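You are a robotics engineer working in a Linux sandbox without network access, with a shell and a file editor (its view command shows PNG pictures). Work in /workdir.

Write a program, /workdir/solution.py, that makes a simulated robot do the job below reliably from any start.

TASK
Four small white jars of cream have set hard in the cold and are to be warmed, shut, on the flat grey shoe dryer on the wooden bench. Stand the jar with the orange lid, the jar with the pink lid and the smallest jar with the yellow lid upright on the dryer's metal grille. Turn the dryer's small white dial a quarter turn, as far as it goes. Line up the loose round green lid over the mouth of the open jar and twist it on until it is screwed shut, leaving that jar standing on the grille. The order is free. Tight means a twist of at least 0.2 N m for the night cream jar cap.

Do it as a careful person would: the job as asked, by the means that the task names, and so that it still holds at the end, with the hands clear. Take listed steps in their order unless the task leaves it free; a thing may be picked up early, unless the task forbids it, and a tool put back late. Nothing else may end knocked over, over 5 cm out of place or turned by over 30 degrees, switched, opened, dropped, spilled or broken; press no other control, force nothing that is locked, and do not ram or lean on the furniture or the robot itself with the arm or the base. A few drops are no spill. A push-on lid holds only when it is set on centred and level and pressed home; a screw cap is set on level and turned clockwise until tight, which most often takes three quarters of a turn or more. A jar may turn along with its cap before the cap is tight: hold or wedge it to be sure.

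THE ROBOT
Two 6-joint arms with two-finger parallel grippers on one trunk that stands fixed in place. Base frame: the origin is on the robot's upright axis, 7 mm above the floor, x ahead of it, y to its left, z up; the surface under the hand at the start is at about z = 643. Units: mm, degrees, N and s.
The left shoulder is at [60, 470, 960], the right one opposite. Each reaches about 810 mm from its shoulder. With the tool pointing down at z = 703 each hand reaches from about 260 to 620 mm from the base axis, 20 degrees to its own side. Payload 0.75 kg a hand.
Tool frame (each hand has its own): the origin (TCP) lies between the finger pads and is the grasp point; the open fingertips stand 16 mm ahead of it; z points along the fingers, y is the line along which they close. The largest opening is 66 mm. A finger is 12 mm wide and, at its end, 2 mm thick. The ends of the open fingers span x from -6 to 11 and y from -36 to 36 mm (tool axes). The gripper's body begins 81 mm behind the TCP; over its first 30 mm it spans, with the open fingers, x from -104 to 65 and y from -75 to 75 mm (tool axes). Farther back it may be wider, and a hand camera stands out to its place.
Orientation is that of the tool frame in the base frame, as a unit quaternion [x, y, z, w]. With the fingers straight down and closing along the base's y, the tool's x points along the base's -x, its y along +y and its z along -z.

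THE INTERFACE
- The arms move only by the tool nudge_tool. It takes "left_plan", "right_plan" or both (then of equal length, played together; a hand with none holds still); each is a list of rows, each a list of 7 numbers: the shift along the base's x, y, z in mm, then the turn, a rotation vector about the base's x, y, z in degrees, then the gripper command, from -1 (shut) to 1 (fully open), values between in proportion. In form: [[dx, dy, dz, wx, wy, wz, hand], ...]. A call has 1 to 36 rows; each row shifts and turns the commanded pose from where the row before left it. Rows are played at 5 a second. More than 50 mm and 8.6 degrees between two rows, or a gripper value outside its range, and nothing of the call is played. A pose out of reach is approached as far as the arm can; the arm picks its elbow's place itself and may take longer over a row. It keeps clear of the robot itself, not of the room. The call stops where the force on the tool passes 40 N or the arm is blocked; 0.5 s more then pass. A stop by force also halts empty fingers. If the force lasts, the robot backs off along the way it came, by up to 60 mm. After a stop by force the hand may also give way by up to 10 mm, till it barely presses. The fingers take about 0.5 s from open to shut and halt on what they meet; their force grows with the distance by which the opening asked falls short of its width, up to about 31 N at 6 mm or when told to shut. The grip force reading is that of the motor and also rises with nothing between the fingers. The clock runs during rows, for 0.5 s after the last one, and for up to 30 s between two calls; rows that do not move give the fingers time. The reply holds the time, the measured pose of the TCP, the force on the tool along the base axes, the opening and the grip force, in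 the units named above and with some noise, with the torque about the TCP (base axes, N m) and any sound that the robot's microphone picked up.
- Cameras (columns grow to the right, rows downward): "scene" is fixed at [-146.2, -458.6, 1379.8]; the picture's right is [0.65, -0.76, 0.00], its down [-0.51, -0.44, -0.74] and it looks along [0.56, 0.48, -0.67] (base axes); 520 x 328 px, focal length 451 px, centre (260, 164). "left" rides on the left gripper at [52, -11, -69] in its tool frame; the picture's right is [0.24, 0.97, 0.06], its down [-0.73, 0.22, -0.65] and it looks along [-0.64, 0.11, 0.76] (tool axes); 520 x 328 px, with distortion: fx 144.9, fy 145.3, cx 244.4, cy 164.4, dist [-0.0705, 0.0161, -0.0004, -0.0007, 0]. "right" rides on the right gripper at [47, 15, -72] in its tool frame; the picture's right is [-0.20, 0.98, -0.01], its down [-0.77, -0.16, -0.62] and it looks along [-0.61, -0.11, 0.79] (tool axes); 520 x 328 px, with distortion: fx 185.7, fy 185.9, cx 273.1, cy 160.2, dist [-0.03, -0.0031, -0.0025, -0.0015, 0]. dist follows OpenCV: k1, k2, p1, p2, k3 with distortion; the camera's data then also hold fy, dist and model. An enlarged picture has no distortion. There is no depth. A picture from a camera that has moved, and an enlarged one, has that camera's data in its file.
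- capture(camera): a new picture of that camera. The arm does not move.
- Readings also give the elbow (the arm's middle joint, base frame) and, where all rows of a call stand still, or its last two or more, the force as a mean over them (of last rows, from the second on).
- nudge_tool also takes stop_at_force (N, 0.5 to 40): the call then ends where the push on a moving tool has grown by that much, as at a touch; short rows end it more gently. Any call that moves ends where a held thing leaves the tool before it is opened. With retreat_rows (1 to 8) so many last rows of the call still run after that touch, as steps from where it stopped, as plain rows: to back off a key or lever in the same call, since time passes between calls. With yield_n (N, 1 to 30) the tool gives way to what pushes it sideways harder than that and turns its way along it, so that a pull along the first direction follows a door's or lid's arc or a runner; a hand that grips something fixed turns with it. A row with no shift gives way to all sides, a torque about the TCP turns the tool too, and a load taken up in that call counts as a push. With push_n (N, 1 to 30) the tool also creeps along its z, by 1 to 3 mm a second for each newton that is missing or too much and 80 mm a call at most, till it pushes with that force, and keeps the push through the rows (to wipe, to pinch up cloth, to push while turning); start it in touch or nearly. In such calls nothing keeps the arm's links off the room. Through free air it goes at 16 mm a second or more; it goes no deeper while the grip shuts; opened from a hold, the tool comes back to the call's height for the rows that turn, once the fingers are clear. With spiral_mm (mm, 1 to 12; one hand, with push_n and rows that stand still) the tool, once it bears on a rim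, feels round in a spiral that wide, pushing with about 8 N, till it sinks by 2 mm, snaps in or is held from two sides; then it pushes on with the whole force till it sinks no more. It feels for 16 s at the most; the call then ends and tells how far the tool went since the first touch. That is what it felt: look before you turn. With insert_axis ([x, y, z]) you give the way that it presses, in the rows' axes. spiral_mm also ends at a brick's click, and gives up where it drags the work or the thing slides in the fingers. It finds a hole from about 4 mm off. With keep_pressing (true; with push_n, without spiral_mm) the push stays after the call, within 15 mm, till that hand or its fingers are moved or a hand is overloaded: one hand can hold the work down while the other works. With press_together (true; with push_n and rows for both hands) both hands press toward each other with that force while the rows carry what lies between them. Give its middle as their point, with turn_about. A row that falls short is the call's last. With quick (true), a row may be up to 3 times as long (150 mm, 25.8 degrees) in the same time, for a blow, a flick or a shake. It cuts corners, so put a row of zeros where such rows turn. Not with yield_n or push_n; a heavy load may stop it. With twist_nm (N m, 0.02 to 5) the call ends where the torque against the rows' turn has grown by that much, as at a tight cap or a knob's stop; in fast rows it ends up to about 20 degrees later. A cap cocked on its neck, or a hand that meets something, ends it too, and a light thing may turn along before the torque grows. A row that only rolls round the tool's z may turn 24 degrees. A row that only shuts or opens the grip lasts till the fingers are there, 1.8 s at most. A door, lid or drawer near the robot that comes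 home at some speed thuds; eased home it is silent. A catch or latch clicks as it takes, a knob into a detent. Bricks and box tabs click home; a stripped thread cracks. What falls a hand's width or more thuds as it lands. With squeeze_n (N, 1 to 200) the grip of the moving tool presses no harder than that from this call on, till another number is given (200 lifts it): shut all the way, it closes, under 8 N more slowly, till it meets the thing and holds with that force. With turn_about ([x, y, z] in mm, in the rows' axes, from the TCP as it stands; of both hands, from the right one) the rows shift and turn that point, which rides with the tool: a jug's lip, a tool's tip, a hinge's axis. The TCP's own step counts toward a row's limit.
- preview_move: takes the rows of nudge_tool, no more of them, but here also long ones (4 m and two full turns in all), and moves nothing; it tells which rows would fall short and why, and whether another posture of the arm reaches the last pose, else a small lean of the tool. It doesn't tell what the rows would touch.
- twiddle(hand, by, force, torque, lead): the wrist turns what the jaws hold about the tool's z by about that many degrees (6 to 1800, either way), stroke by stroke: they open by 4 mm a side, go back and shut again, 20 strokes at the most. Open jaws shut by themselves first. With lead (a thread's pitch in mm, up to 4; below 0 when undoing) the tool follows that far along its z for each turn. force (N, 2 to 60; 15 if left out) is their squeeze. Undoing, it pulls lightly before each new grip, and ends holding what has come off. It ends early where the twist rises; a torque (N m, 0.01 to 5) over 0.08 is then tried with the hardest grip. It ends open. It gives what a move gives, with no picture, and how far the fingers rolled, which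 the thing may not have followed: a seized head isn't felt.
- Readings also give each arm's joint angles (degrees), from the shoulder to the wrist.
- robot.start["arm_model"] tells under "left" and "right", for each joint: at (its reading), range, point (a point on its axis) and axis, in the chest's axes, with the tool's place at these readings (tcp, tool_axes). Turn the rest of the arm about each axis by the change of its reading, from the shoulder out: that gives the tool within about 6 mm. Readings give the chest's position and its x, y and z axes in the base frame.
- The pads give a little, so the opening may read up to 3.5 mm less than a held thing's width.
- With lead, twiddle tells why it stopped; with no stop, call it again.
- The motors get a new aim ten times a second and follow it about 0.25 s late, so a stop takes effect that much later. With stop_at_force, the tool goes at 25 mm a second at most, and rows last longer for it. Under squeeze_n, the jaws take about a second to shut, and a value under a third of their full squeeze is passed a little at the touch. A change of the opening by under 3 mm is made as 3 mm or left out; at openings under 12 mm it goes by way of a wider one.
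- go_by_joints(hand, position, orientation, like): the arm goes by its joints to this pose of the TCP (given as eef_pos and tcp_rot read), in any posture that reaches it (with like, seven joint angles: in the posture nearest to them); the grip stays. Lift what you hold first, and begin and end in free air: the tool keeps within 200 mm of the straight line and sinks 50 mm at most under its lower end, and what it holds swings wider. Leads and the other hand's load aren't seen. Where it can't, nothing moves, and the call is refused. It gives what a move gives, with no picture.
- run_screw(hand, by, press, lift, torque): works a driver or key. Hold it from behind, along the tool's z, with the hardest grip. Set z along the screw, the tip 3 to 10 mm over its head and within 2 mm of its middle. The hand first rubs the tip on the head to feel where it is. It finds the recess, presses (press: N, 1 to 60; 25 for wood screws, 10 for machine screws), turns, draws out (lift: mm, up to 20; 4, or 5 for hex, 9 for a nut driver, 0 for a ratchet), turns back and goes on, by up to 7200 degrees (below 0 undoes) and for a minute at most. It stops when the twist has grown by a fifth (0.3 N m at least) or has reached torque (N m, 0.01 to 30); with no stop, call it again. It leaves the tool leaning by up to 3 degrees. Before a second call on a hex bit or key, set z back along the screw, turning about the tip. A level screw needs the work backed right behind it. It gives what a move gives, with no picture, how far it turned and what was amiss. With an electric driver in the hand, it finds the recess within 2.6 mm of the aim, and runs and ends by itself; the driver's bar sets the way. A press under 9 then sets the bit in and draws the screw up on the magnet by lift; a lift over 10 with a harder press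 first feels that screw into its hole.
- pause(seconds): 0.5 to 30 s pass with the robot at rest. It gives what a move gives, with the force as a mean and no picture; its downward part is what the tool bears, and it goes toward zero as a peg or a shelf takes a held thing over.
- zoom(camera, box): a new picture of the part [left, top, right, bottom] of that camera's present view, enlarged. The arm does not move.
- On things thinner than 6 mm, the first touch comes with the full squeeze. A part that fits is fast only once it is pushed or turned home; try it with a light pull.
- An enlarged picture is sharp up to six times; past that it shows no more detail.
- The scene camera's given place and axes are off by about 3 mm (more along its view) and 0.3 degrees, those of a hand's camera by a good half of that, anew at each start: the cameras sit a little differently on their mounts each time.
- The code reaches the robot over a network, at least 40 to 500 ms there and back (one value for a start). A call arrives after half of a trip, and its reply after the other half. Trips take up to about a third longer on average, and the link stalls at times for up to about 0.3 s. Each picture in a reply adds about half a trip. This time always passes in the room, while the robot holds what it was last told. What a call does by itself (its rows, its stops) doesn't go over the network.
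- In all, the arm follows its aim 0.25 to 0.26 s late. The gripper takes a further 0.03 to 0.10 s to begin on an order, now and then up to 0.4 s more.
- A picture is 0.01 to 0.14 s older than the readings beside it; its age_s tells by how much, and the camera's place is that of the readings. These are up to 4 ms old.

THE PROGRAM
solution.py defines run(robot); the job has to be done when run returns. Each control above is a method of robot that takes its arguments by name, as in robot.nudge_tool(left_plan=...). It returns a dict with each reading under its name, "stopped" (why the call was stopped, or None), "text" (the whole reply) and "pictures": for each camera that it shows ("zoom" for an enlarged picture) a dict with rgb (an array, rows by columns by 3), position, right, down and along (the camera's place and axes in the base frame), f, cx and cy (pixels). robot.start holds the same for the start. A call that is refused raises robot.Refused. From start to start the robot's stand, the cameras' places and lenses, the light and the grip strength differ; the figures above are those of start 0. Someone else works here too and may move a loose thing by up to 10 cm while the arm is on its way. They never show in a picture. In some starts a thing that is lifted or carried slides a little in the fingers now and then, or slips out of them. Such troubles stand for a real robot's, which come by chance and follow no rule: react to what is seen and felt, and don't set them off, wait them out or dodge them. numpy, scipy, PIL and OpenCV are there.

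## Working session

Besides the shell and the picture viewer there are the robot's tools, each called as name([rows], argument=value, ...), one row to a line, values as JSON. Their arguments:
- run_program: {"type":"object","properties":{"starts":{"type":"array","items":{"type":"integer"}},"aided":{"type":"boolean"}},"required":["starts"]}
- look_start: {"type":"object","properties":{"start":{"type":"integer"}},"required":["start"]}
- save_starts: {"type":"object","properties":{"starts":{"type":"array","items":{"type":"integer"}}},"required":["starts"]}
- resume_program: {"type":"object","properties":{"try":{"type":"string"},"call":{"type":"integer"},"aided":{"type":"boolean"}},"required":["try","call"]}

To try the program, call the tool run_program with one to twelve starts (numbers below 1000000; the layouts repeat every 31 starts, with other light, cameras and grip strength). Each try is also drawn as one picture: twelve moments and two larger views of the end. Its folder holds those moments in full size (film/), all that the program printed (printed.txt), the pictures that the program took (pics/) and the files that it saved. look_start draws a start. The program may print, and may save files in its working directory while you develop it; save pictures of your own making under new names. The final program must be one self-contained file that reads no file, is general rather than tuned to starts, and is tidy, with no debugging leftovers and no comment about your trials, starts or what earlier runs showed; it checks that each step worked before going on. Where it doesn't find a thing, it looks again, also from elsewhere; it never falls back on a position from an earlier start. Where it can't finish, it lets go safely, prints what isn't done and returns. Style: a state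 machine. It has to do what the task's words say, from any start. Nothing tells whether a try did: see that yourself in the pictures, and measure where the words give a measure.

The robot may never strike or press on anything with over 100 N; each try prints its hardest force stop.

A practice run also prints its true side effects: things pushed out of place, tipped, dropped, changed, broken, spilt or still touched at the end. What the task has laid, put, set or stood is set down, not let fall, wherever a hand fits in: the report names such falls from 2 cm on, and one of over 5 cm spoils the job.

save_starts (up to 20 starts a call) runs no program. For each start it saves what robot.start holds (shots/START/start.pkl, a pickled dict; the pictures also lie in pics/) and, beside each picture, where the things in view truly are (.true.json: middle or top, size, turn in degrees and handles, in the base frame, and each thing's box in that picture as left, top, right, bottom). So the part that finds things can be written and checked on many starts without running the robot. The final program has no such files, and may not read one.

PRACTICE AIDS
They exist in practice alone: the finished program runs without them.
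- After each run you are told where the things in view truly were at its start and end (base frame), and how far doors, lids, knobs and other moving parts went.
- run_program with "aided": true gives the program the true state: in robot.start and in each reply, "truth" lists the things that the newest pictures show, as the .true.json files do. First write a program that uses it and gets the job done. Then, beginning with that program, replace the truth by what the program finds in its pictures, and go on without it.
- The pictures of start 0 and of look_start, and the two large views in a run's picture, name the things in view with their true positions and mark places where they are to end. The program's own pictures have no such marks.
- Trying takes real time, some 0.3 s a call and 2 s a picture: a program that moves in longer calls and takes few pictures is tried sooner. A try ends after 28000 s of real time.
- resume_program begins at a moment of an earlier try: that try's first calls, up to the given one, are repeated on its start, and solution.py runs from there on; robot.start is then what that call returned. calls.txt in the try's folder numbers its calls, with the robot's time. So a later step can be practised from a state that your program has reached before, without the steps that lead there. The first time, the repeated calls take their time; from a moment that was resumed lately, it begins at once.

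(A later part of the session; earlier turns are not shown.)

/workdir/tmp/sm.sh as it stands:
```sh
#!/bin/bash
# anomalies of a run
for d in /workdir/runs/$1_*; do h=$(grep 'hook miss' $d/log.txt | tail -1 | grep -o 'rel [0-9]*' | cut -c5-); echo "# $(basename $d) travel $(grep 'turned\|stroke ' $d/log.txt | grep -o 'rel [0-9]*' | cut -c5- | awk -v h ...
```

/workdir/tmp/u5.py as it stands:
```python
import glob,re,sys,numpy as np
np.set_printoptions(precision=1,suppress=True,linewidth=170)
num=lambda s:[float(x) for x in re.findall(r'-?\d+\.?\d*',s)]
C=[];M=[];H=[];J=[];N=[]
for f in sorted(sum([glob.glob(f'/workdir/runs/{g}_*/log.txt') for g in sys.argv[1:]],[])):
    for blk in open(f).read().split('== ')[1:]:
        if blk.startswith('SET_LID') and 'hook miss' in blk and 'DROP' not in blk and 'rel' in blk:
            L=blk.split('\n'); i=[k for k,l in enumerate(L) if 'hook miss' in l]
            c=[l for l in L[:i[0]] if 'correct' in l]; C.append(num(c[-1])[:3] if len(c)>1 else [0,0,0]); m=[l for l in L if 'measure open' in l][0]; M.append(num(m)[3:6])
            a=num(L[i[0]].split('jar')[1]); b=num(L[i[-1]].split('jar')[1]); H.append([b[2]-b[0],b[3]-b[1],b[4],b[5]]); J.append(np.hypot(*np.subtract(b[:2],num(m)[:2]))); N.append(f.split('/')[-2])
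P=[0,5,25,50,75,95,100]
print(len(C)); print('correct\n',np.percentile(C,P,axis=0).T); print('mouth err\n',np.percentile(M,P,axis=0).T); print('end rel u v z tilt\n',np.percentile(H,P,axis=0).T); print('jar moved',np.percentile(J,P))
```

run_program(starts=[140,154,159,203,111,18,160,161,162,163,164,165], aided=true)

```text
start 140: the program ran to its end; ended at 307 s after 245 calls; force stops 0; side effects: none; picture: runs/052_start140/film.png
truly, at the start (base frame, mm): chest rub jar middle [278.0, -695.0, 685.0], turned 138.0 degrees; shoe dryer grille top [598.0, -598.0, 710.0], turned -139.0 degrees; lip balm jar middle [350.0, -776.0, 674.0], turned 149.0 degrees; face cream jar middle [672.0, -392.0, 684.0], turned 119.0 degrees; shoe dryer dial middle [386.0, -637.0, 759.0], turned to 0.0 degrees (shut 0.0, open 90.0); night cream jar middle [596.0, -474.0, 737.0], turned 131.0 degrees; night cream jar cap middle [468.0, -586.0, 716.0], turned 131.0 degrees; chest rub jar cap middle [278.0, -695.0, 708.0], turned 138.0 degrees; shoe dryer middle [572.0, -621.0, 705.0], turned -139.0 degrees; face cream jar cap middle [672.0, -392.0, 706.0], turned 119.0 degrees; lip balm jar cap middle [350.0, -776.0, 686.0], turned 149.0 degrees
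truly, at the end (base frame, mm): chest rub jar middle [535.0, -617.0, 735.0], turned 166.0 degrees; lip balm jar middle [456.0, -584.0, 724.0], turned -152.0 degrees; face cream jar middle [623.0, -568.0, 734.0], turned 160.0 degrees; shoe dryer dial middle [386.0, -636.0, 759.0], turned to 90.0 degrees (shut 0.0, open 90.0); night cream jar middle [596.0, -460.0, 737.0], turned 14.0 degrees; lip balm jar cap middle [456.0, -584.0, 736.0], turned -152.0 degrees; chest rub jar cap middle [535.0, -617.0, 758.0], turned 166.0 degrees; shoe polisher switch middle [184.0, -838.0, 750.0], slid to -0.0 (shut 0.0, open 12.0); night cream jar cap middle [596.0, -460.0, 761.0], turned -141.0 degrees; shoe dryer middle [571.0, -621.0, 705.0], turned -139.0 degrees; face cream jar cap middle [623.0, -568.0, 756.0], turned 160.0 degrees; shoe polisher middle [159.0, -962.0, 760.0], turned -139.0 degrees
truly, parts that move: shoe dryer dial turns from 0 (shut) to 90 (open) degrees: 0 at the start, 0 to 90 on the way, 90 at the end; polisher brush turns from 0 (shut) to 360 (open) degrees: 0 at the start, 0 to 0 on the way, 0 at the end; shoe polisher switch slides from 0 (shut) to 12 (open) mm: -0 at the start, -0 to -0 on the way, -0 at the end
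the lid takes a twist of 0.33 N m
the dial stands at 90 degrees

start 154: the program ran to its end; ended at 352 s after 276 calls; force stops 0; side effects: none; picture: runs/052_start154/film.png
truly, at the start (base frame, mm): chest rub jar middle [388.0, -384.0, 668.0], turned 180.0 degrees; shoe dryer grille top [506.0, -91.0, 693.0], turned -90.0 degrees; lip balm jar middle [495.0, -406.0, 657.0], turned 168.0 degrees; face cream jar middle [382.0, 98.0, 667.0], turned -167.0 degrees; shoe dryer dial middle [398.0, -277.0, 742.0], turned to 0.0 degrees (shut 0.0, open 90.0); night cream jar middle [411.0, -12.0, 720.0], turned -180.0 degrees; chest rub jar cap middle [388.0, -384.0, 691.0], turned 180.0 degrees; night cream jar cap middle [412.0, -182.0, 699.0], turned -180.0 degrees; lip balm jar cap middle [495.0, -406.0, 669.0], turned 168.0 degrees; face cream jar cap middle [382.0, 98.0, 689.0], turned -167.0 degrees; shoe polisher switch middle [418.0, -562.0, 733.0], slid to -0.0 (shut 0.0, open 12.0); shoe dryer middle [507.0, -126.0, 688.0], turned -90.0 degrees; shoe polisher middle [496.0, -661.0, 743.0], turned -90.0 degrees; shoe dryer plug middle [732.0, -369.0, 843.0], turned -90.0 degrees; shoe dryer cord middle [707.0, -354.0, 699.0]; rubber duck middle [659.0, 95.0, 680.0], turned -180.0 degrees
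truly, at the end (base frame, mm): chest rub jar middle [483.0, -151.0, 718.0], turned 143.0 degrees; shoe dryer grille top [506.0, -91.0, 693.0], turned -90.0 degrees; lip balm jar middle [402.0, -192.0, 707.0], turned -131.0 degrees; face cream jar middle [503.0, 7.0, 717.0], turned -134.0 degrees; shoe dryer dial middle [398.0, -277.0, 742.0], turned to 90.0 degrees (shut 0.0, open 90.0); night cream jar middle [411.0, -37.0, 720.0], turned 46.0 degrees; shoe polisher switch middle [418.0, -562.0, 733.0], slid to -0.0 (shut 0.0, open 12.0); shoe polisher middle [496.0, -661.0, 743.0], turned -90.0 degrees; polisher brush middle [497.0, -736.0, 778.0], turned to 0.0 degrees (shut 0.0, open 360.0); lip balm jar cap middle [402.0, -192.0, 719.0], turned -131.0 degrees; chest rub jar cap middle [483.0, -151.0, 741.0], turned 143.0 degrees
truly, parts that move: shoe dryer dial turns from 0 (shut) to 90 (open) degrees: 0 at the start, 0 to 90 on the way, 90 at the end; shoe polisher switch slides from 0 (shut) to 12 (open) mm: -0 at the start, -0 to -0 on the way, -0 at the end; polisher brush turns from 0 (shut) to 360 (open) degrees: 0 at the start, 0 to 0 on the way, 0 at the end
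the lid takes a twist of 0.28 N m
the dial stands at 90 degrees

start 159: the program ran to its end; ended at 426 s after 295 calls; force stops 2, the hardest at 40 N; side effects: none; picture: runs/052_start159/film.png
truly, at the start (base frame, mm): chest rub jar middle [343.0, -392.0, 669.0], turned -166.0 degrees; shoe dryer grille top [476.0, -107.0, 694.0], turned -93.0 degrees; lip balm jar middle [432.0, -407.0, 658.0], turned -169.0 degrees; face cream jar middle [362.0, 90.0, 668.0], turned 160.0 degrees; shoe dryer dial middle [356.0, -286.0, 743.0], turned to 0.0 degrees (shut 0.0, open 90.0); night cream jar middle [385.0, -22.0, 721.0], turned 177.0 degrees; night cream jar cap middle [376.0, -192.0, 700.0], turned 177.0 degrees; chest rub jar cap middle [343.0, -392.0, 692.0], turned -166.0 degrees; lip balm jar cap middle [432.0, -407.0, 670.0], turned -169.0 degrees; shoe dryer middle [474.0, -142.0, 689.0], turned -93.0 degrees; face cream jar cap middle [362.0, 90.0, 690.0], turned 160.0 degrees; shoe polisher switch middle [359.0, -571.0, 734.0], slid to -0.0 (shut 0.0, open 12.0); shoe dryer plug middle [684.0, -399.0, 844.0], turned -93.0 degrees; shoe dryer cord middle [660.0, -382.0, 700.0]; shoe polisher middle [430.0, -675.0, 744.0], turned -93.0 degrees; rubber duck middle [619.0, 73.0, 681.0], turned -159.0 degrees
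truly, at the end (base frame, mm): chest rub jar middle [447.0, -165.0, 719.0], turned 167.0 degrees; shoe dryer grille top [476.0, -107.0, 694.0], turned -93.0 degrees; lip balm jar middle [370.0, -119.0, 708.0], turned -121.0 degrees; face cream jar middle [498.0, -13.0, 718.0], turned -145.0 degrees; shoe dryer dial middle [356.0, -286.0, 743.0], turned to 90.0 degrees (shut 0.0, open 90.0); night cream jar middle [379.0, -23.0, 721.0], turned -9.0 degrees; lip balm jar cap middle [370.0, -119.0, 720.0], turned -121.0 degrees; chest rub jar cap middle [447.0, -165.0, 742.0], turned 167.0 degrees; night cream jar cap middle [379.0, -23.0, 745.0], turned -163.0 degrees; shoe polisher switch middle [359.0, -571.0, 734.0], slid to -0.0 (shut 0.0, open 12.0); shoe dryer middle [474.0, -142.0, 689.0], turned -93.0 degrees
truly, parts that move: shoe dryer dial turns from 0 (shut) to 90 (open) degrees: 0 at the start, 0 to 90 on the way, 90 at the end; shoe polisher switch slides from 0 (shut) to 12 (open) mm: -0 at the start, -0 to -0 on the way, -0 at the end
a stroke ends early: stopped in row 5 (right hand): the force on the tool passed its limit at 40 N (the readings are from after the stop); the commanded pose is now the measured one
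a stroke ends early: stopped in row 3 (right hand): the force on the tool passed its limit at 40 N (the readings are from after the stop); the commanded pose is now the measured one
the lid takes a twist of 0.27 N m
the dial stands at 90 degrees

start 203: the program ran to its end; ended at 365 s after 225 calls; force stops 0; side effects: none; picture: runs/052_start203/film.png
truly, at the start (base frame, mm): chest rub jar middle [446.0, -604.0, 677.0], turned 170.0 degrees; shoe dryer grille top [570.0, -291.0, 701.0], turned -87.0 degrees; lip balm jar middle [577.0, -592.0, 666.0], turned -175.0 degrees; face cream jar middle [459.0, -104.0, 676.0], turned -180.0 degrees; shoe dryer dial middle [468.0, -481.0, 751.0], turned to 0.0 degrees (shut 0.0, open 90.0); night cream jar middle [472.0, -215.0, 728.0], turned -177.0 degrees; face cream jar cap middle [459.0, -104.0, 698.0], turned -180.0 degrees; night cream jar cap middle [479.0, -385.0, 708.0], turned -177.0 degrees; chest rub jar cap middle [446.0, -604.0, 700.0], turned 170.0 degrees; shoe dryer middle [572.0, -326.0, 696.0], turned -87.0 degrees; lip balm jar cap middle [577.0, -592.0, 678.0], turned -175.0 degrees
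truly, at the end (base frame, mm): chest rub jar middle [546.0, -351.0, 727.0], turned -156.0 degrees; shoe dryer grille top [570.0, -291.0, 701.0], turned -88.0 degrees; lip balm jar middle [564.0, -249.0, 716.0], turned -138.0 degrees; face cream jar middle [469.0, -313.0, 726.0], turned -72.0 degrees; shoe dryer dial middle [468.0, -481.0, 751.0], turned to 90.0 degrees (shut 0.0, open 90.0); night cream jar middle [473.0, -205.0, 728.0], turned 63.0 degrees; face cream jar cap middle [469.0, -313.0, 748.0], turned -72.0 degrees; night cream jar cap middle [473.0, -205.0, 753.0], turned -76.0 degrees; chest rub jar cap middle [546.0, -351.0, 750.0], turned -156.0 degrees; lip balm jar cap middle [564.0, -249.0, 728.0], turned -138.0 degrees; shoe dryer middle [572.0, -326.0, 696.0], turned -88.0 degrees
truly, parts that move: shoe dryer dial turns from 0 (shut) to 90 (open) degrees: 0 at the start, 0 to 90 on the way, 90 at the end; shoe polisher switch slides from 0 (shut) to 12 (open) mm: -0 at the start, -0 to -0 on the way, -0 at the end
the lid takes a twist of 0.34 N m
the dial stands at 90 degrees

start 111: the program ran to its end; ended at 276 s after 220 calls; force stops 0; side effects: none; picture: runs/052_start111/film.png
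truly, at the start (base frame, mm): chest rub jar middle [276.0, -464.0, 672.0], turned 176.0 degrees; shoe dryer grille top [416.0, -168.0, 696.0], turned -95.0 degrees; lip balm jar middle [373.0, -477.0, 661.0], turned -178.0 degrees; face cream jar middle [315.0, 39.0, 671.0], turned 175.0 degrees; shoe dryer dial middle [292.0, -343.0, 746.0], turned to 0.0 degrees (shut 0.0, open 90.0); night cream jar middle [328.0, -80.0, 723.0], turned 175.0 degrees; face cream jar cap middle [315.0, 39.0, 693.0], turned 175.0 degrees; chest rub jar cap middle [276.0, -464.0, 695.0], turned 176.0 degrees; lip balm jar cap middle [373.0, -477.0, 673.0], turned -178.0 degrees; night cream jar cap middle [314.0, -250.0, 703.0], turned 175.0 degrees; shoe polisher switch middle [287.0, -629.0, 736.0], slid to -0.0 (shut 0.0, open 12.0); shoe dryer middle [413.0, -203.0, 691.0], turned -95.0 degrees; shoe dryer plug middle [616.0, -465.0, 846.0], turned -95.0 degrees; shoe polisher middle [356.0, -735.0, 746.0], turned -95.0 degrees; rubber duck middle [545.0, 7.0, 684.0], turned -179.0 degrees; shoe dryer cord middle [593.0, -447.0, 702.0]
truly, at the end (base frame, mm): chest rub jar middle [385.0, -225.0, 722.0], turned -139.0 degrees; shoe dryer grille top [416.0, -168.0, 696.0], turned -95.0 degrees; lip balm jar middle [486.0, -212.0, 711.0], turned -146.0 degrees; face cream jar middle [437.0, -107.0, 721.0], turned 126.0 degrees; shoe dryer dial middle [292.0, -343.0, 746.0], turned to 90.0 degrees (shut 0.0, open 90.0); night cream jar middle [327.0, -76.0, 723.0], turned 51.0 degrees; chest rub jar cap middle [385.0, -225.0, 745.0], turned -139.0 degrees; night cream jar cap middle [327.0, -76.0, 748.0], turned -100.0 degrees; face cream jar cap middle [437.0, -107.0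, 743.0], turned 126.0 degrees; shoe dryer middle [413.0, -203.0, 691.0], turned -95.0 degrees; lip balm jar cap middle [486.0, -212.0, 723.0], turned -146.0 degrees
truly, parts that move: shoe dryer dial turns from 0 (shut) to 90 (open) degrees: 0 at the start, 0 to 90 on the way, 90 at the end; shoe polisher switch slides from 0 (shut) to 12 (open) mm: -0 at the start, -0 to -0 on the way, -0 at the end
the lid takes a twist of 0.38 N m
the dial stands at 90 degrees

start 18: the program ran to its end; ended at 637 s after 481 calls; force stops 0; side effects: none; picture: runs/052_start18/film.png
truly, at the start (base frame, mm): chest rub jar middle [276.0, -464.0, 672.0], turned 176.0 degrees; shoe dryer grille top [416.0, -168.0, 696.0], turned -95.0 degrees; lip balm jar middle [372.0, -477.0, 661.0], turned -178.0 degrees; face cream jar middle [315.0, 39.0, 671.0], turned 175.0 degrees; shoe dryer dial middle [292.0, -343.0, 746.0], turned to 0.0 degrees (shut 0.0, open 90.0); night cream jar middle [328.0, -80.0, 723.0], turned 175.0 degrees; face cream jar cap middle [315.0, 39.0, 693.0], turned 175.0 degrees; night cream jar cap middle [314.0, -250.0, 703.0], turned 175.0 degrees; chest rub jar cap middle [276.0, -464.0, 695.0], turned 176.0 degrees; lip balm jar cap middle [372.0, -477.0, 673.0], turned -178.0 degrees; shoe dryer middle [413.0, -203.0, 691.0], turned -95.0 degrees; shoe dryer plug middle [616.0, -465.0, 846.0], turned -95.0 degrees; rubber duck middle [545.0, 7.0, 684.0], turned -179.0 degrees; shoe polisher switch middle [287.0, -629.0, 736.0], slid to -0.0 (shut 0.0, open 12.0); shoe dryer cord middle [593.0, -447.0, 702.0]; shoe polisher middle [355.0, -735.0, 746.0], turned -95.0 degrees
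truly, at the end (base frame, mm): chest rub jar middle [467.0, -249.0, 722.0], turned -138.0 degrees; shoe dryer grille top [416.0, -168.0, 696.0], turned -95.0 degrees; lip balm jar middle [377.0, -102.0, 711.0], turned -128.0 degrees; face cream jar middle [315.0, -135.0, 721.0], turned 136.0 degrees; shoe dryer dial middle [292.0, -343.0, 746.0], turned to 90.0 degrees (shut 0.0, open 90.0); night cream jar middle [319.0, -57.0, 723.0], turned 76.0 degrees; face cream jar cap middle [315.0, -135.0, 743.0], turned 136.0 degrees; night cream jar cap middle [319.0, -57.0, 748.0], turned -83.0 degrees; lip balm jar cap middle [377.0, -102.0, 723.0], turned -128.0 degrees; chest rub jar cap middle [467.0, -249.0, 745.0], turned -138.0 degrees; shoe dryer middle [413.0, -203.0, 691.0], turned -95.0 degrees
truly, parts that move: shoe dryer dial turns from 0 (shut) to 90 (open) degrees: 0 at the start, 0 to 90 on the way, 90 at the end; shoe polisher switch slides from 0 (shut) to 12 (open) mm: -0 at the start, -0 to -0 on the way, -0 at the end; polisher brush turns from 0 (shut) to 360 (open) degrees: -0 at the start, -0 to -0 on the way, -0 at the end; water heater thermostat turns from 0 (shut) to 270 (open) degrees: 180 at the start, 180 to 180 on the way, 180 at the end
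SET_LID: the open jar is not where it was
BRING_NEAR: the open jar is not where it seemed to be
the dial stands at 90 degrees
SET_LID: the open jar is not where it was
TIGHTEN: the jar has wandered to the grille's edge
the lid takes a twist of 0.40 N m

start 160: the program ran to its end; ended at 305 s after 224 calls; force stops 0; side effects: none; picture: runs/052_start160/film.png
truly, at the start (base frame, mm): chest rub jar middle [632.0, 297.0, 684.0], turned -129.0 degrees; shoe dryer grille top [511.0, 604.0, 708.0], turned -47.0 degrees; lip balm jar middle [701.0, 376.0, 673.0], turned -134.0 degrees; face cream jar middle [304.0, 670.0, 683.0], turned -146.0 degrees; shoe dryer dial middle [558.0, 394.0, 757.0], turned to 0.0 degrees (shut 0.0, open 90.0); night cream jar middle [387.0, 597.0, 735.0], turned -137.0 degrees; night cream jar cap middle [504.0, 474.0, 714.0], turned -137.0 degrees; face cream jar cap middle [304.0, 670.0, 705.0], turned -146.0 degrees; shoe dryer middle [535.0, 579.0, 703.0], turned -47.0 degrees
truly, at the end (base frame, mm): chest rub jar middle [536.0, 543.0, 734.0], turned -124.0 degrees; shoe dryer grille top [511.0, 604.0, 708.0], turned -47.0 degrees; lip balm jar middle [524.0, 643.0, 723.0], turned 127.0 degrees; face cream jar middle [437.0, 673.0, 733.0], turned 114.0 degrees; shoe dryer dial middle [558.0, 394.0, 757.0], turned to 90.0 degrees (shut 0.0, open 90.0); night cream jar middle [375.0, 595.0, 735.0], turned 100.0 degrees; night cream jar cap middle [375.0, 595.0, 760.0], turned -49.0 degrees; face cream jar cap middle [437.0, 673.0, 755.0], turned 114.0 degrees; chest rub jar cap middle [536.0, 543.0, 757.0], turned -124.0 degrees; lip balm jar cap middle [524.0, 643.0, 735.0], turned 127.0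 degrees; shoe dryer middle [535.0, 579.0, 703.0], turned -47.0 degrees
truly, parts that move: shoe dryer dial turns from 0 (shut) to 90 (open) degrees: 0 at the start, 0 to 90 on the way, 90 at the end; shoe polisher switch slides from 0 (shut) to 12 (open) mm: -0 at the start, -0 to -0 on the way, -0 at the end; polisher brush turns from 0 (shut) to 360 (open) degrees: 0 at the start, 0 to 0 on the way, 0 at the end
the lid takes a twist of 0.35 N m
the dial stands at 89 degrees

start 161: the program ran to its end; ended at 315 s after 226 calls; force stops 0; side effects: none; picture: runs/052_start161/film.png
truly, at the start (base frame, mm): chest rub jar middle [273.0, -597.0, 680.0], turned 130.0 degrees; shoe dryer grille top [562.0, -433.0, 704.0], turned -129.0 degrees; lip balm jar middle [347.0, -658.0, 669.0], turned 132.0 degrees; face cream jar middle [599.0, -218.0, 679.0], turned 153.0 degrees; shoe dryer dial middle [361.0, -508.0, 754.0], turned to 0.0 degrees (shut 0.0, open 90.0); night cream jar middle [539.0, -311.0, 731.0], turned 141.0 degrees; night cream jar cap middle [432.0, -444.0, 711.0], turned 141.0 degrees; chest rub jar cap middle [273.0, -597.0, 703.0], turned 130.0 degrees; lip balm jar cap middle [347.0, -658.0, 681.0], turned 132.0 degrees; shoe dryer middle [540.0, -461.0, 699.0], turned -129.0 degrees; shoe polisher switch middle [195.0, -741.0, 744.0], slid to -0.0 (shut 0.0, open 12.0); shoe dryer plug middle [560.0, -791.0, 854.0], turned -129.0 degrees; face cream jar cap middle [599.0, -218.0, 701.0], turned 153.0 degrees; shoe polisher middle [192.0, -867.0, 754.0], turned -129.0 degrees; shoe dryer cord middle [550.0, -764.0, 710.0]
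truly, at the end (base frame, mm): chest rub jar middle [506.0, -464.0, 730.0], turned 162.0 degrees; shoe dryer grille top [562.0, -433.0, 704.0], turned -129.0 degrees; lip balm jar middle [598.0, -509.0, 719.0], turned 160.0 degrees; face cream jar middle [582.0, -399.0, 729.0], turned -143.0 degrees; shoe dryer dial middle [360.0, -508.0, 754.0], turned to 90.0 degrees (shut 0.0, open 90.0); night cream jar middle [543.0, -304.0, 731.0], turned 21.0 degrees; chest rub jar cap middle [506.0, -464.0, 753.0], turned 162.0 degrees; shoe polisher switch middle [195.0, -741.0, 744.0], slid to -0.0 (shut 0.0, open 12.0); night cream jar cap middle [543.0, -304.0, 756.0], turned -140.0 degrees; face cream jar cap middle [582.0, -399.0, 751.0], turned -143.0 degrees; shoe dryer middle [540.0, -461.0, 699.0], turned -129.0 degrees; lip balm jar cap middle [598.0, -509.0, 731.0], turned 160.0 degrees; shoe dryer plug middle [560.0, -791.0, 854.0], turned -129.0 degrees; shoe polisher middle [192.0, -867.0, 754.0], turned -129.0 degrees
truly, parts that move: shoe dryer dial turns from 0 (shut) to 90 (open) degrees: 0 at the start, 0 to 90 on the way, 90 at the end; shoe polisher switch slides from 0 (shut) to 12 (open) mm: -0 at the start, -0 to -0 on the way, -0 at the end; polisher brush turns from 0 (shut) to 360 (open) degrees: 0 at the start, 0 to 0 on the way, 0 at the end
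the lid takes a twist of 0.33 N m
the dial stands at 89 degrees

start 162: the program ran to its end; ended at 458 s after 328 calls; force stops 0; side effects: none; picture: runs/052_start162/film.png
truly, at the start (base frame, mm): chest rub jar middle [487.0, -513.0, 684.0], turned -179.0 degrees; shoe dryer grille top [624.0, -213.0, 709.0], turned -91.0 degrees; lip balm jar middle [609.0, -526.0, 673.0], turned -175.0 degrees; face cream jar middle [524.0, -18.0, 683.0], turned -165.0 degrees; shoe dryer dial middle [511.0, -396.0, 758.0], turned to 0.0 degrees (shut 0.0, open 90.0); night cream jar middle [530.0, -132.0, 736.0], turned 179.0 degrees; face cream jar cap middle [524.0, -18.0, 705.0], turned -165.0 degrees; shoe polisher switch middle [525.0, -682.0, 749.0], slid to -0.0 (shut 0.0, open 12.0); polisher brush middle [599.0, -857.0, 794.0], turned to 0.0 degrees (shut 0.0, open 360.0); night cream jar cap middle [528.0, -302.0, 715.0], turned 179.0 degrees; shoe polisher middle [600.0, -783.0, 759.0], turned -91.0 degrees; chest rub jar cap middle [487.0, -513.0, 707.0], turned -179.0 degrees
truly, at the end (base frame, mm): chest rub jar middle [560.0, -253.0, 734.0], turned -113.0 degrees; shoe dryer grille top [624.0, -213.0, 709.0], turned -91.0 degrees; lip balm jar middle [639.0, -294.0, 723.0], turned -162.0 degrees; face cream jar middle [641.0, -193.0, 733.0], turned 157.0 degrees; shoe dryer dial middle [511.0, -396.0, 758.0], turned to 90.0 degrees (shut 0.0, open 90.0); night cream jar middle [541.0, -131.0, 736.0], turned 34.0 degrees; chest rub jar cap middle [560.0, -253.0, 757.0], turned -113.0 degrees
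truly, parts that move: shoe dryer dial turns from 0 (shut) to 90 (open) degrees: 0 at the start, 0 to 90 on the way, 90 at the end; shoe polisher switch slides from 0 (shut) to 12 (open) mm: -0 at the start, -0 to -0 on the way, -0 at the end; polisher brush turns from 0 (shut) to 360 (open) degrees: 0 at the start, 0 to 0 on the way, 0 at the end
the lid takes a twist of 0.31 N m
the dial stands at 90 degrees

start 163: the program ran to its end; ended at 308 s after 226 calls; force stops 0; side effects: none; picture: runs/052_start163/film.png
truly, at the start (base frame, mm): chest rub jar middle [320.0, -597.0, 682.0], turned 137.0 degrees; shoe dryer grille top [615.0, -439.0, 707.0], turned -130.0 degrees; lip balm jar middle [405.0, -664.0, 671.0], turned 156.0 degrees; face cream jar middle [656.0, -218.0, 681.0], turned 138.0 degrees; shoe dryer dial middle [412.0, -511.0, 756.0], turned to 0.0 degrees (shut 0.0, open 90.0); night cream jar middle [593.0, -316.0, 734.0], turned 140.0 degrees; chest rub jar cap middle [320.0, -597.0, 705.0], turned 137.0 degrees; night cream jar cap middle [484.0, -447.0, 713.0], turned 140.0 degrees; lip balm jar cap middle [405.0, -664.0, 683.0], turned 156.0 degrees; shoe polisher switch middle [244.0, -742.0, 747.0], slid to -0.0 (shut 0.0, open 12.0); shoe dryer middle [593.0, -466.0, 702.0], turned -130.0 degrees
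truly, at the end (base frame, mm): chest rub jar middle [560.0, -467.0, 732.0], turned 163.0 degrees; shoe dryer grille top [615.0, -439.0, 707.0], turned -130.0 degrees; lip balm jar middle [610.0, -563.0, 721.0], turned -143.0 degrees; face cream jar middle [668.0, -402.0, 731.0], turned 121.0 degrees; shoe dryer dial middle [412.0, -511.0, 756.0], turned to 90.0 degrees (shut 0.0, open 90.0); night cream jar middle [595.0, -310.0, 734.0], turned 16.0 degrees; chest rub jar cap middle [560.0, -467.0, 755.0], turned 163.0 degrees; shoe polisher switch middle [244.0, -742.0, 747.0], slid to -0.0 (shut 0.0, open 12.0); night cream jar cap middle [595.0, -310.0, 758.0], turned -141.0 degrees; shoe dryer middle [592.0, -466.0, 702.0], turned -130.0 degrees; lip balm jar cap middle [610.0, -563.0, 733.0], turned -143.0 degrees; shoe polisher middle [240.0, -868.0, 757.0], turned -130.0 degrees; face cream jar cap middle [668.0, -402.0, 753.0], turned 121.0 degrees
truly, parts that move: shoe dryer dial turns from 0 (shut) to 90 (open) degrees: 0 at the start, 0 to 90 on the way, 90 at the end; shoe polisher switch slides from 0 (shut) to 12 (open) mm: -0 at the start, -0 to -0 on the way, -0 at the end
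the lid takes a twist of 0.27 N m
the dial stands at 90 degrees

start 164: the program ran to its end; ended at 303 s after 224 calls; force stops 0; side effects: none; picture: runs/052_start164/film.png
truly, at the start (base frame, mm): chest rub jar middle [442.0, -549.0, 677.0], turned -175.0 degrees; shoe dryer grille top [575.0, -263.0, 702.0], turned -93.0 degrees; lip balm jar middle [535.0, -567.0, 666.0], turned 165.0 degrees; face cream jar middle [475.0, -62.0, 676.0], turned 174.0 degrees; shoe dryer dial middle [454.0, -441.0, 751.0], turned to 0.0 degrees (shut 0.0, open 90.0); night cream jar middle [485.0, -177.0, 729.0], turned 177.0 degrees; face cream jar cap middle [475.0, -62.0, 699.0], turned 174.0 degrees; shoe polisher switch middle [454.0, -726.0, 742.0], slid to -0.0 (shut 0.0, open 12.0); polisher brush middle [521.0, -905.0, 787.0], turned to 0.0 degrees (shut 0.0, open 360.0); shoe polisher middle [525.0, -831.0, 752.0], turned -93.0 degrees; chest rub jar cap middle [442.0, -549.0, 701.0], turned -175.0 degrees; night cream jar cap middle [474.0, -347.0, 708.0], turned 177.0 degrees
truly, at the end (base frame, mm): chest rub jar middle [546.0, -321.0, 727.0], turned 134.0 degrees; shoe dryer grille top [575.0, -263.0, 702.0], turned -94.0 degrees; lip balm jar middle [470.0, -277.0, 716.0], turned -177.0 degrees; face cream jar middle [574.0, -220.0, 726.0], turned 115.0 degrees; shoe dryer dial middle [453.0, -441.0, 751.0], turned to 90.0 degrees (shut 0.0, open 90.0); night cream jar middle [483.0, -169.0, 729.0], turned 47.0 degrees; lip balm jar cap middle [470.0, -277.0, 729.0], turned -177.0 degrees; chest rub jar cap middle [546.0, -321.0, 751.0], turned 134.0 degrees; night cream jar cap middle [483.0, -169.0, 754.0], turned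 -78.0 degrees; shoe dryer middle [572.0, -298.0, 697.0], turned -94.0 degrees; face cream jar cap middle [574.0, -220.0, 749.0], turned 115.0 degrees
truly, parts that move: shoe dryer dial turns from 0 (shut) to 90 (open) degrees: 0 at the start, 0 to 90 on the way, 90 at the end; shoe polisher switch slides from 0 (shut) to 12 (open) mm: -0 at the start, -0 to -0 on the way, -0 at the end; polisher brush turns from 0 (shut) to 360 (open) degrees: 0 at the start, 0 to 0 on the way, 0 at the end
the lid takes a twist of 0.29 N m
the dial stands at 90 degrees

start 165: the program ran to its end; ended at 523 s after 364 calls; force stops 1, the hardest at 40 N; side effects: none; picture: runs/052_start165/film.png
truly, at the start (base frame, mm): chest rub jar middle [516.0, -493.0, 680.0], turned 175.0 degrees; shoe dryer grille top [640.0, -179.0, 705.0], turned -88.0 degrees; lip balm jar middle [637.0, -491.0, 669.0], turned -169.0 degrees; face cream jar middle [516.0, 14.0, 679.0], turned -177.0 degrees; shoe dryer dial middle [535.0, -367.0, 754.0], turned to 0.0 degrees (shut 0.0, open 90.0); night cream jar middle [543.0, -102.0, 732.0], turned -178.0 degrees; chest rub jar cap middle [516.0, -493.0, 703.0], turned 175.0 degrees; night cream jar cap middle [548.0, -272.0, 711.0], turned -178.0 degrees; face cream jar cap middle [516.0, 14.0, 701.0], turned -177.0 degrees; shoe polisher switch middle [561.0, -652.0, 745.0], slid to -0.0 (shut 0.0, open 12.0); lip balm jar cap middle [637.0, -491.0, 681.0], turned -169.0 degrees; shoe dryer middle [641.0, -214.0, 700.0], turned -88.0 degrees; shoe polisher middle [640.0, -750.0, 755.0], turned -88.0 degrees
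truly, at the end (base frame, mm): chest rub jar middle [559.0, -242.0, 730.0], turned -155.0 degrees; shoe dryer grille top [641.0, -180.0, 705.0], turned -88.0 degrees; lip balm jar middle [657.0, -260.0, 719.0], turned -148.0 degrees; face cream jar middle [636.0, -158.0, 729.0], turned 151.0 degrees; shoe dryer dial middle [536.0, -368.0, 754.0], turned to 90.0 degrees (shut 0.0, open 90.0); night cream jar middle [534.0, -101.0, 732.0], turned 12.0 degrees; chest rub jar cap middle [559.0, -242.0, 753.0], turned -155.0 degrees
truly, parts that move: shoe dryer dial turns from 0 (shut) to 90 (open) degrees: 0 at the start, 0 to 90 on the way, 90 at the end; shoe polisher switch slides from 0 (shut) to 12 (open) mm: -0 at the start, -0 to -0 on the way, -0 at the end
a stroke ends early: stopped in row 5 (right hand): the force on the tool passed its limit at 40 N (the readings are from after the stop); the commanded pose is now the measured one
the lid takes a twist of 0.27 N m
the dial stands at 89 degrees
```

```bash
cd /workdir && bash tmp/sm.sh 052; python3 tmp/u5.py 052 | tail -20; python3 tmp/u6.py 052 | tail -20
```

```text
# 052_start111 travel 222 260 260  insp 0.86 0.93 0.87 0.99 
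# 052_start140 travel 210 257 258  insp 0.98 0.85 0.91 0.78 
 fit_mount failed
# 052_start154 travel 216 258 258  insp 0.95 0.85 0.97 0.98 
 MOVED night cream jar [ -43. -104. 59.] to [-54. -94. 26.] tilt 0 call 48
# 052_start159 travel 219 259 260 261 260  insp 0.88 0.88 0.88 0.93 
 STOP call 85 stopped in row 5 (right hand): the force on the tool passed its limit at 40 N (the readings are from after the stop)
 STOP call 110 stopped in row 3 (right hand): the force on the tool passed its limit at 40 N (the readings are from after the stop
# 052_start160 travel 218 255 258  insp 0.94 0.97 0.85 0.96 
# 052_start161 travel 228 257 260  insp 0.96 0.99 0.96 0.87 
# 052_start162 travel 217 257 259 259  insp 0.91 0.91 0.99 0.92 
# 052_start163 travel 225 258 259  insp 0.91 0.92 0.92 0.91 
# 052_start164 travel 213 256 258  insp 0.91 0.88 0.95 0.99 
# 052_start165 travel 213 235 259 261 261  insp 0.93 0.95 0.92 0.92 
 STOP call 130 stopped in row 5 (right hand): the force on the tool passed its limit at 40 N (the readings are from after the stop
# 052_start18 travel 218 260 260  insp 0.74 0.91 0.76 0.96 
 weak spot 0.15
 measure open FAILED true at [-80. -95.3 54. ] 
>> SET_LID: the open jar is not where it was
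 weak spot 0.25
 measure open FAILED true at [-80. -95.3 54. ] 
 weak spot 0.14
 measure open FAILED true at [-80. -95.3 54. ] 
 weak spot 0.22
# 052_start203 travel 223 260 260  insp 0.48 0.70 0.97 0.66 
12
correct
 [[-0.8 -0.7 -0.4  0.   0.1  0.7  1.1]
 [-0.6 -0.6 -0.1  0.   0.   0.1  0.1]
 [-0.8 -0.5 -0.   0.1  0.3  0.8  1. ]]
mouth err
 [[-1.5 -1.1 -0.4  0.   1.   1.2  1.3]
 [-2.3 -2.1 -1.4 -1.2 -0.6 -0.1  0. ]
 [-0.2 -0.1  0.2  0.2  0.5  0.7  0.8]]
end rel u v z tilt
 [[-1.  -0.4  0.   0.   1.   1.4  2. ]
 [-1.  -1.  -1.   0.   0.   0.4  1. ]
 [54.  54.5 55.  55.  55.  56.  56. ]
 [ 0.   0.   0.8  1.   2.   3.   3. ]]
jar moved [ 6.   6.2  6.5  8.2  9.6  9.9 10.1]
start111 0.48 [ 2. -2.] 0.88 0.88 0.88 0.88 0.89 [ 0.2 -1.3 -0. ]
start140 0.76 [ 0. -2.] 0.79 0.79 0.79 0.79 0.81 [-0.7 -1.5  0. ]
start154 0.61 [0. 0.] 0.39 0.78 0.78 0.78 0.78 [-1.7 -0.9 -0. ]
start159 0.77 [0. 0.] 0.43 0.43 0.74 0.74 0.74 [ 0.8 -0.5  0.6]
start160 0.77 [0. 0.] 0.35 0.71 0.71 0.71 0.71 [-0.3 -0.1  0.8]
start161 0.71 [-2. -2.] 0.94 0.94 0.94 0.94 0.94 [-0.1 -1.9 -0.2]
start162 0.77 [-2.  0.] 0.83 0.83 0.83 0.83 0.83 [-0.8 -1.3  0.1]
start163 0.71 [0. 2.] 0.81 0.82 0.82 0.83 0.19 [0.3 0.  0.2]
start164 0.67 [0. 0.] 0.69 0.69 0.69 0.69 0.69 [ 1.2 -1.5  0.2]
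start165 0.81 [0. 0.] 0.67 0.67 0.67 0.67 0.24 [ 0.3 -1.3  0.4]
start165 0.82 [ 0. -2.] 0.69 0.69 0.69 0.69 0.22 [ 1.2 -3.1  0.1]
start165 0.86 [2. 2.] 0.72 0.72 0.72 0.72 0.19 [ 1.4 -0.4  0.7]
start165 0.71 [0. 0.] 0.42 0.42 0.75 0.76 0.76 [ 0.5 -0.9  0.1]
start18 0.00 [-30. -30.] None
start18 0.00 [-30. -30.] None
start18 0.00 [-30. -30.] None
start18 0.00 [-30. -30.] None
start18 0.62 [ 0. -2.] 0.85 0.85 0.85 0.85 0.85 [-0.4 -1.4  0.3]
start203 0.70 [ 2. -2.] 0.67 0.74 0.71 0.72 0.72 [ 0.8 -2.2  0. ]
```

```bash
cd /workdir && sed -n 338,650p src/c_job.py
```

```text
        """Draw an arm back to where it hides least of the bench from the scene camera."""
        bench = self.dryer.apply(lattice([-200, -100, 0, 100, 200, 300], [-120, 0, 100], [0]))
        inward = -np.sign(arm.chain.shoulder[1])
        options = []
        for azimuth in inward * np.array([-25.0, 0.0, 30.0, 60.0, 90.0]):
            pose = drawn_back(arm, azimuth)
            gaps = arm.chain.sight_gaps(arm.chain.posture(pose), self.scene_lens.pose.p, bench)
            if clearances([pose], HAND, self.dryer, [])[0] > 10.0:
                options.append(((130.0 - gaps).clip(0).sum() + abs(azimuth - arm.azimuth(arm.pose().p)), pose))
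        if options:
            self.arm = arm
            self.travel(sorted(options, key=lambda option: option[0])[nth % len(options)][1])
        self.arm = None

    def use(self, arm):
        """Make this the working arm, with the other one out of its way."""
        if self.arm not in (None, arm):
            self.park(self.arm)
        self.arm = arm
        if arm.cast is None:
            self.calibrate()

    def approach(self, arm, pose, distance):
        """Make an arm the working one, and bring its hand to so far short of a pose."""
        self.use(arm)
        self.travel(backed_off(pose, distance))
        self.register()

    def grip(self, thing, arms, **options):
        """Close the fingers round an upright thing, well down its side if there is room."""
        depths, sinks = ([LID_GRIP], [0.0]) if thing is LID else ([19.0, 10.0], [min(thing.height - 26.0, 15.0), 0.0])
        self.close_on(thing, self.hover(thing, arms, depths, sinks, **options))

    def close_on(self, thing, grasp):
        self.arm.glide(grasp, step=6.0)
        self.arm.settle(grasp, 1.5, tries=3)
        if not -6.5 < self.arm.set_opening(0.0, squeeze_n=200) - 2 * thing.radius < 2.0:
            raise Setback(f"the fingers have not got {thing.name}")

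    def lift(self, thing, axis=UP):
        """Take up the gripped thing as the load."""
        hand, top = self.arm.pose(), self.places.take(thing)
        self.load = Load(thing, hand.local(top) * [1, 0, 1], axis @ hand.R, top - axis * thing.height)
        self.arm.glide(hand.moved(UP * 20.0), step=8.0)
        self.check_load()

    def stand(self, spots):
        """Set the load down, upright, on one of the spots, and see that it stands there."""
        arm, thing = self.arm, self.load.thing
        tilt, foot = self.upright()
        raised = [(point + UP * 10.0, cost) for point, cost in spots]
        pose = self.plan([Hold(arm, tilt, foot, 0.0)], raised, lead=25.0)[1]
        spot, yaw = pose.apply(foot) - UP * 10.0, heading((pose.R @ tilt.T)[:, 0])
        self.travel(pose.moved(UP * (25.0 if thing is OPEN_JAR else 15.0)))
        self.register()
        height, stride = (8.0, 12.0) if self.check_load() else (35.0, 6.0)
        tilt, foot = self.upright()
        arm.settle(stance(spot + UP * height, foot, yaw, tilt), 1.5)
        arm.lower(stride, height + 22.0)
        self.places.fix(thing, np.r_[arm.pose().apply(foot)[:2], spot[2] + thing.height])
        self.let_go()
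        if not self.measure(thing, 14.0):
            raise Setback(f"{thing.name} is not seen where it was set down")
        self.upset.discard(thing)

    def let_go(self, distance=45.0):
        self.load = None
        self.arm.set_opening(FULL_OPENING)
        self.arm.glide(backed_off(self.arm.pose(), distance), step=12.0)

    # ------------------------------------------------------------------------- looking

    def scene_view(self):
        lens = self.scene_lens
        px = lens.project(self.dryer.apply(lattice([-260, 380], [-190, 170], [BENCH, 60])), lens.pose)
        return zoom_on(self.robot, "scene", px, lens) or capture(self.robot, "scene")

    def read_scene(self):
        """Note where the scene camera shows the things. Returns its view, its pose and its colour cast."""
        view = self.scene_view()
        scene = view, self.scene_error @ view.pose, self.scene_cast
        self.note_things(*scene)
        return scene

    def standing_places(self, thing):
        """Where the top of the thing can be, and how unlikely each place is."""
        places = lattice(*(np.arange(*span, 3.0) for span in BENCH_SPANS), [0.0])
        on_dryer = (np.abs(places[:, 0] - 35.0) < 185.0) & (np.abs(places[:, 1]) < 160.0)
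        places[:, 2] = np.where(on_dryer, 0.0, BENCH) + thing.height
        possible = ~on_dryer | (places[:, 0] < 150.0 - 0.8 * thing.radius)
        doubt = 0.25 * (on_dryer == (thing in BENCH_JARS)) * (thing in THINGS and thing not in self.upset)
        return self.dryer.apply(places[possible]), doubt[possible]

    def note_things(self, view, camera, cast):
        """Note where a view seems to show the things that are neither held nor measured."""
        for thing in (*THINGS, *(LYING[jar] for jar in self.upset if jar in LYING)):
            if not self.places.is_sure(thing) and not (self.load and overlap(thing, self.load.thing)):
                tops, doubt = self.standing_places(thing)
                if thing is OPEN_JAR and cast is self.scene_cast:  # the arms are as grey as its foil
                    doubt += sum(arm.chain.sight_gaps(arm.joints(), camera.p, tops) < 70.0 for arm in self.arms) * 0.4
                scores = place_scores(view, camera, cast, thing, tops)
                if thing is YELLOW:  # toys and buckets are as yellow
                    likely = np.argsort(-scores)[:2000]
                    scores[likely] *= flatness(view, camera, thing, tops[likely])
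                self.places.sight(thing, tops, scores - doubt)

    def look_round(self):
        self.note_things(self.arm.capture(), self.arm.camera(), self.arm.cast)
        self.read_scene()

    def search(self, thing):
        """Look for a thing as long as it is missing: with the scene camera, then from over the bench."""
        if not self.places.accounts_for(thing):
            if self.arm is not None and self.load is None:
                self.park(self.arm)
            self.read_scene()
        lookouts = [(300, -70, BENCH), (-200, -70, BENCH), (0, -60, 0), (320, 60, BENCH), (-200, 70, BENCH), (0, 70, 0)]
        for lookout in self.dryer.apply(lookouts):
            if self.places.accounts_for(thing):
                break
            try:
                arm, pose = self.plan_over([self.arm] if self.load else self.arms, [(lookout, 0.0)],
                                           [(-40.0, 0.0, 190.0)], lead=0.0)
            except Setback:
                continue
            self.use(arm)
            self.travel(pose)
            self.look_round()

    def find(self, thing):
        """The rough place of a thing's top."""
        self.search(thing)
        if thing not in self.places:
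            self.places.start_afresh(thing)
            raise Setback(f"{thing.name} is not to be seen")
        return self.places[thing]

    def calibrate(self):
        """Learn how the working hand's camera sits and where the hand truly is, over the grille."""
        arm = self.arm
        spots = [(self.dryer.apply([u, v, 0.0]), 0.1 * math.hypot(u, v + 20)) for u in (-60, 0, 60) for v in (-70, -20)]
        for roll in (0.0, 50.0, -50.0, 100.0):
            self.travel(self.plan_over([arm], spots, [(-42.0, 0.0, 110.0)], roll=roll, lead=0.0)[1])
            close = arm.zoom(arm.pose().apply(lattice([-14, 20], [-48, 48], [-8, 22])))
            mount = close and fit_mount(close, arm.read_pose().inv() @ close.pose, float(arm.read("width")))
            if not mount:
                continue
            arm.mount, view, hand = mount, arm.capture(), self.dryer.inv() @ arm.pose()
            fit = search_grille(view, hand @ mount, hand.p, np.array([20.0] * 3 + [4.0] * 3), 8.0, 40.0)
            if fit and fit[1] > 80 and fit[2] > 4:
                arm.cast, arm.zoom_cast = colour_cast(view, fit[0]), colour_cast(close, fit[0])
                cameras = [self.dryer @ fit[0].moved([0.0, SLAT_PITCH * slats, 0.0]) for slats in range(-2, 3)]
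                arm.correct(max(cameras, key=lambda camera: self.agreement(view, camera)) @ mount.inv())
                return
        raise Setback("the hand's camera does not make out the fingers and the grille")

    def agreement(self, view, camera):
        """How well a pose of the hand's camera agrees with its readings and with the lids in its view."""
        scores = [place_scores(view, camera, self.arm.cast, thing, cube(top, 3.0)).max()
                  for thing, top in self.places.items() if thing is not OPEN_JAR and not thing.length]
        hand = camera @ self.arm.mount.inv()
        return sum(score for score in scores if score > 0.3) - (apart(hand.p, self.arm.read_pose().p) / 22.0) ** 2

    def register(self):
        """Bring the hand's true pose up to date, if it is over the grille."""
        arm, hand = self.arm, self.dryer.inv() @ self.arm.pose()
        fit = abs(hand.p[0]) < 230.0 and fit_grille(arm.capture(), hand @ arm.mount, hand.p, np.repeat([2.0, 0.5], 3))
        if fit and fit[1] > 50:
            seen = fit[0] @ arm.mount.inv()
            u, v, z = seen.p - hand.p
            false_ends = abs(u) > 4.0
            if max(abs(v), abs(z)) < 8.0:
                arm.correct(self.dryer @ seen.moved([-u * false_ends, 0.0, 0.0]))

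    def measure(self, thing, reach, axes=(UP,)):
        """The top and axis of a standing thing, from close by. None if it isn't within reach of its place."""
        arm, guess = self.arm, self.places[thing]
        view = arm.zoom(guess + lattice(*[[-thing.radius - reach, thing.radius + reach]] * 2, [-20.0, 5.0]))
        fit = view and locate(view, arm.camera(), arm.zoom_cast, thing, guess, reach, axes)
        if fit:
            self.places.fix(thing, fit[0])
        else:
            self.places.doubt(thing)
            self.upset.add(thing)
            self.look_round()
        return fit

    def measure_lying(self, thing, axis=None):
        """The middle of the lid and the axis of a jar on its side, from close by."""
        arm, middle = self.arm, self.places[thing]
        middles = middle + lattice(*[np.arange(-40.0, 41.0, 2.0)] * 2, [0.0])
        view = arm.capture()
        scores = place_scores(view, arm.camera(), arm.cast, thing, middles)
        if scores.max() < 0.33:
            self.places.doubt(thing)
            raise Setback(f"{thing.name} does not lie where it seemed to")
        _, middle, axis = fit_lying(view, arm.camera(), thing, middles[scores.argmax()], axis)
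        self.places.fix(thing, middle)
        return middle, axis

    def hover(self, thing, arms, depths=(0.0,), sinks=(0.0,), tip=FINGERTIP, **options):
        """Line the open hand up just short of a thing, and return the pose at which it is to take hold.

        There the hand aims at one of the sinks below the thing's top, and its tip goes one of the depths past that.
        """
        spare = UP * max(10.0 - thing.height + depths[0] + sinks[0], 0.0)
        anchors = [tip - UP * depth for depth in depths]
        for _ in range(5):
            top = self.find(thing)
            spots = [(top + spare - UP * sink, 20.0 * rank) for rank, sink in enumerate(sinks)]
            try:
                arm, pose = self.plan_over(arms, spots, anchors, skip=thing, **options)
            except Setback:
                if self.places.is_sure(thing):
                    raise
                self.places.doubt(thing)
                continue
            pose = pose.moved(-spare)
            depth = FINGERTIP[2] - pose.local(top)[2]
            self.approach(arm, pose, max(depth + 43.0, 62.0))
            if self.measure(thing, 30.0) and apart(self.places[thing], top) < 8.0:
                arm.settle(backed_off(pose.moved(self.places[thing] - top), depth + 12.0), 1.5)
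                if self.measure(thing, 8.0):
                    pose = pose.moved(self.places[thing] - top)
                    arm.settle(backed_off(pose, depth + 6.0))
                    return pose
        raise Setback(f"{thing.name} is not where it seemed to be")

    def read_dial(self, top):
        """The middle of the dial's top, and how far it is turned from off."""
        view = self.arm.zoom(cube(top, 32.0))
        fit = view and fit_dial(view, self.arm.camera(), top)
        if not fit:
            raise Setback("the dial is not made out")
        return fit[0], wrap(90.0 - heading(fit[1] @ self.dryer.R))

    def check_load(self):
        """Make sure that the load is still in the fingers. Returns whether it is seen how it sits there."""
        arm, hand, (thing, top, axis, origin) = self.arm, self.arm.pose(), self.load
        if arm.read("width") < 2 * thing.radius - 12.0:
            self.note_fall(thing, hand.apply(top))
            self.let_go(0.0)
            raise Setback(f"{thing.name} has slipped out")
        if thing is OPEN_JAR or unit(arm.mount.p - top) @ axis < 0.2:
            return False
        slid = hand.apply(top) - np.outer([0.0, 7.0, 14.0, 21.0], UP)
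        view = arm.zoom(hand.apply(cube(top, thing.radius + 10.0)))
        fit = view and fit_lid(view, arm.camera(), thing, slid, [hand.R @ axis], 9.0, 10.0)
        if fit:
            tilted = np.linalg.norm(swing(axis, fit[1] @ hand.R)) > 3.0
            self.load = Load(thing, hand.local(fit[0]), fit[1] @ hand.R if tilted else axis, origin)
        return bool(fit)

    def note_fall(self, thing, point):
        self.upset.add(thing)
        self.places.remember(thing, point)
        if thing is LID and OPEN_JAR in self.places and apart(self.places[OPEN_JAR], point) < 15.0:
            self.places.assume(SHUT_JAR, self.places[OPEN_JAR] + UP * 9.0)

    def note_home(self, jar=OPEN_JAR):
        """Before the jar that is to be shut is first touched, note its place on the grille."""
        if self.home is None:
            u, v, _ = self.dryer.local(self.places[jar]).clip(-110.0, 110.0)
            self.home = self.dryer.apply([u, v, SHUT_JAR.height])

    def on_grille(self, thing, margin=0.0):
        u, v, z = self.dryer.local(self.places[thing])
        return max(abs(u) - 140.0, abs(v) - 150.0) < -thing.radius - margin and abs(z - thing.height) < 9.0

    def in_place(self, jar):
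        if jar not in self.places or not self.on_grille(jar):
            return False
        return jar is not SHUT_JAR or apart(self.places[jar], self.home) < 32.0

    def lid_height(self):
        return self.dryer.local(self.places[SHUT_JAR])[2]

    # -------------------------------------------------------------------------- states

    def survey(self):
        """Find the dryer with the scene camera: roughly, and then exactly with the arms out of the way."""
        self.dryer = spot_dryer(capture(self.robot, "scene")) or self.dryer
        if self.dryer is None:
            for arm in self.arms:
                arm.glide(drawn_back(arm, arm.azimuth(arm.pose().p) / 2))
            raise Setback("the dryer is not to be seen")
        for arm in self.arms:
            self.park(arm, self.tries[State.SURVEY])
        view, prior = self.scene_view(), np.array([30.0, 30.0, 30.0, 0.1, 0.1, 10.0])
        fit = search_grille(view, self.dryer.inv() @ view.pose, np.zeros(3), prior, 0.0, 90.0)
        if not fit:
            raise Setback("the grille's slats are not made out")
        camera = fit[0].moved([0.0, -SLAT_PITCH * miscount(view, fit[0]), 0.0])
        seen = view.pose @ camera.inv()
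        self.dryer = Pose(seen.p, rot([0, 0, heading(seen.R[:, 0])]))
        self.scene_error, self.scene_cast = self.dryer @ camera @ view.pose.inv(), colour_cast(view, camera)
        self.read_scene()
        self.places.remember_clear()
        return State.CHOOSE

    def choose(self):
        open_steps = [step for step in STEPS if step not in self.done and self.tries[step] < MOST_TRIES
                      and (SHUT_STEP in self.done or JAR_STEPS.get(step) is not SHUT_JAR)]
        if not open_steps:
            return State.FINISH if self.done <= self.inspected else State.INSPECT
        urgent = [step for step, jar in JAR_STEPS.items() if LYING[jar] in self.places]
        self.step = min(open_steps, key=lambda step: self.tries[step] // 2 - 2 * (step in urgent))
        self.tries[self.step] += 1
        return {SHUT_STEP: State.FREE_LID, DIAL_STEP: State.TURN_DIAL}.get(self.step, State.CHECK_JAR)

    def free_lid(self):
        """If the lid lies askew on the jar, take it off by its two level sides and lay it on the grille."""
        self.search(LID)
```

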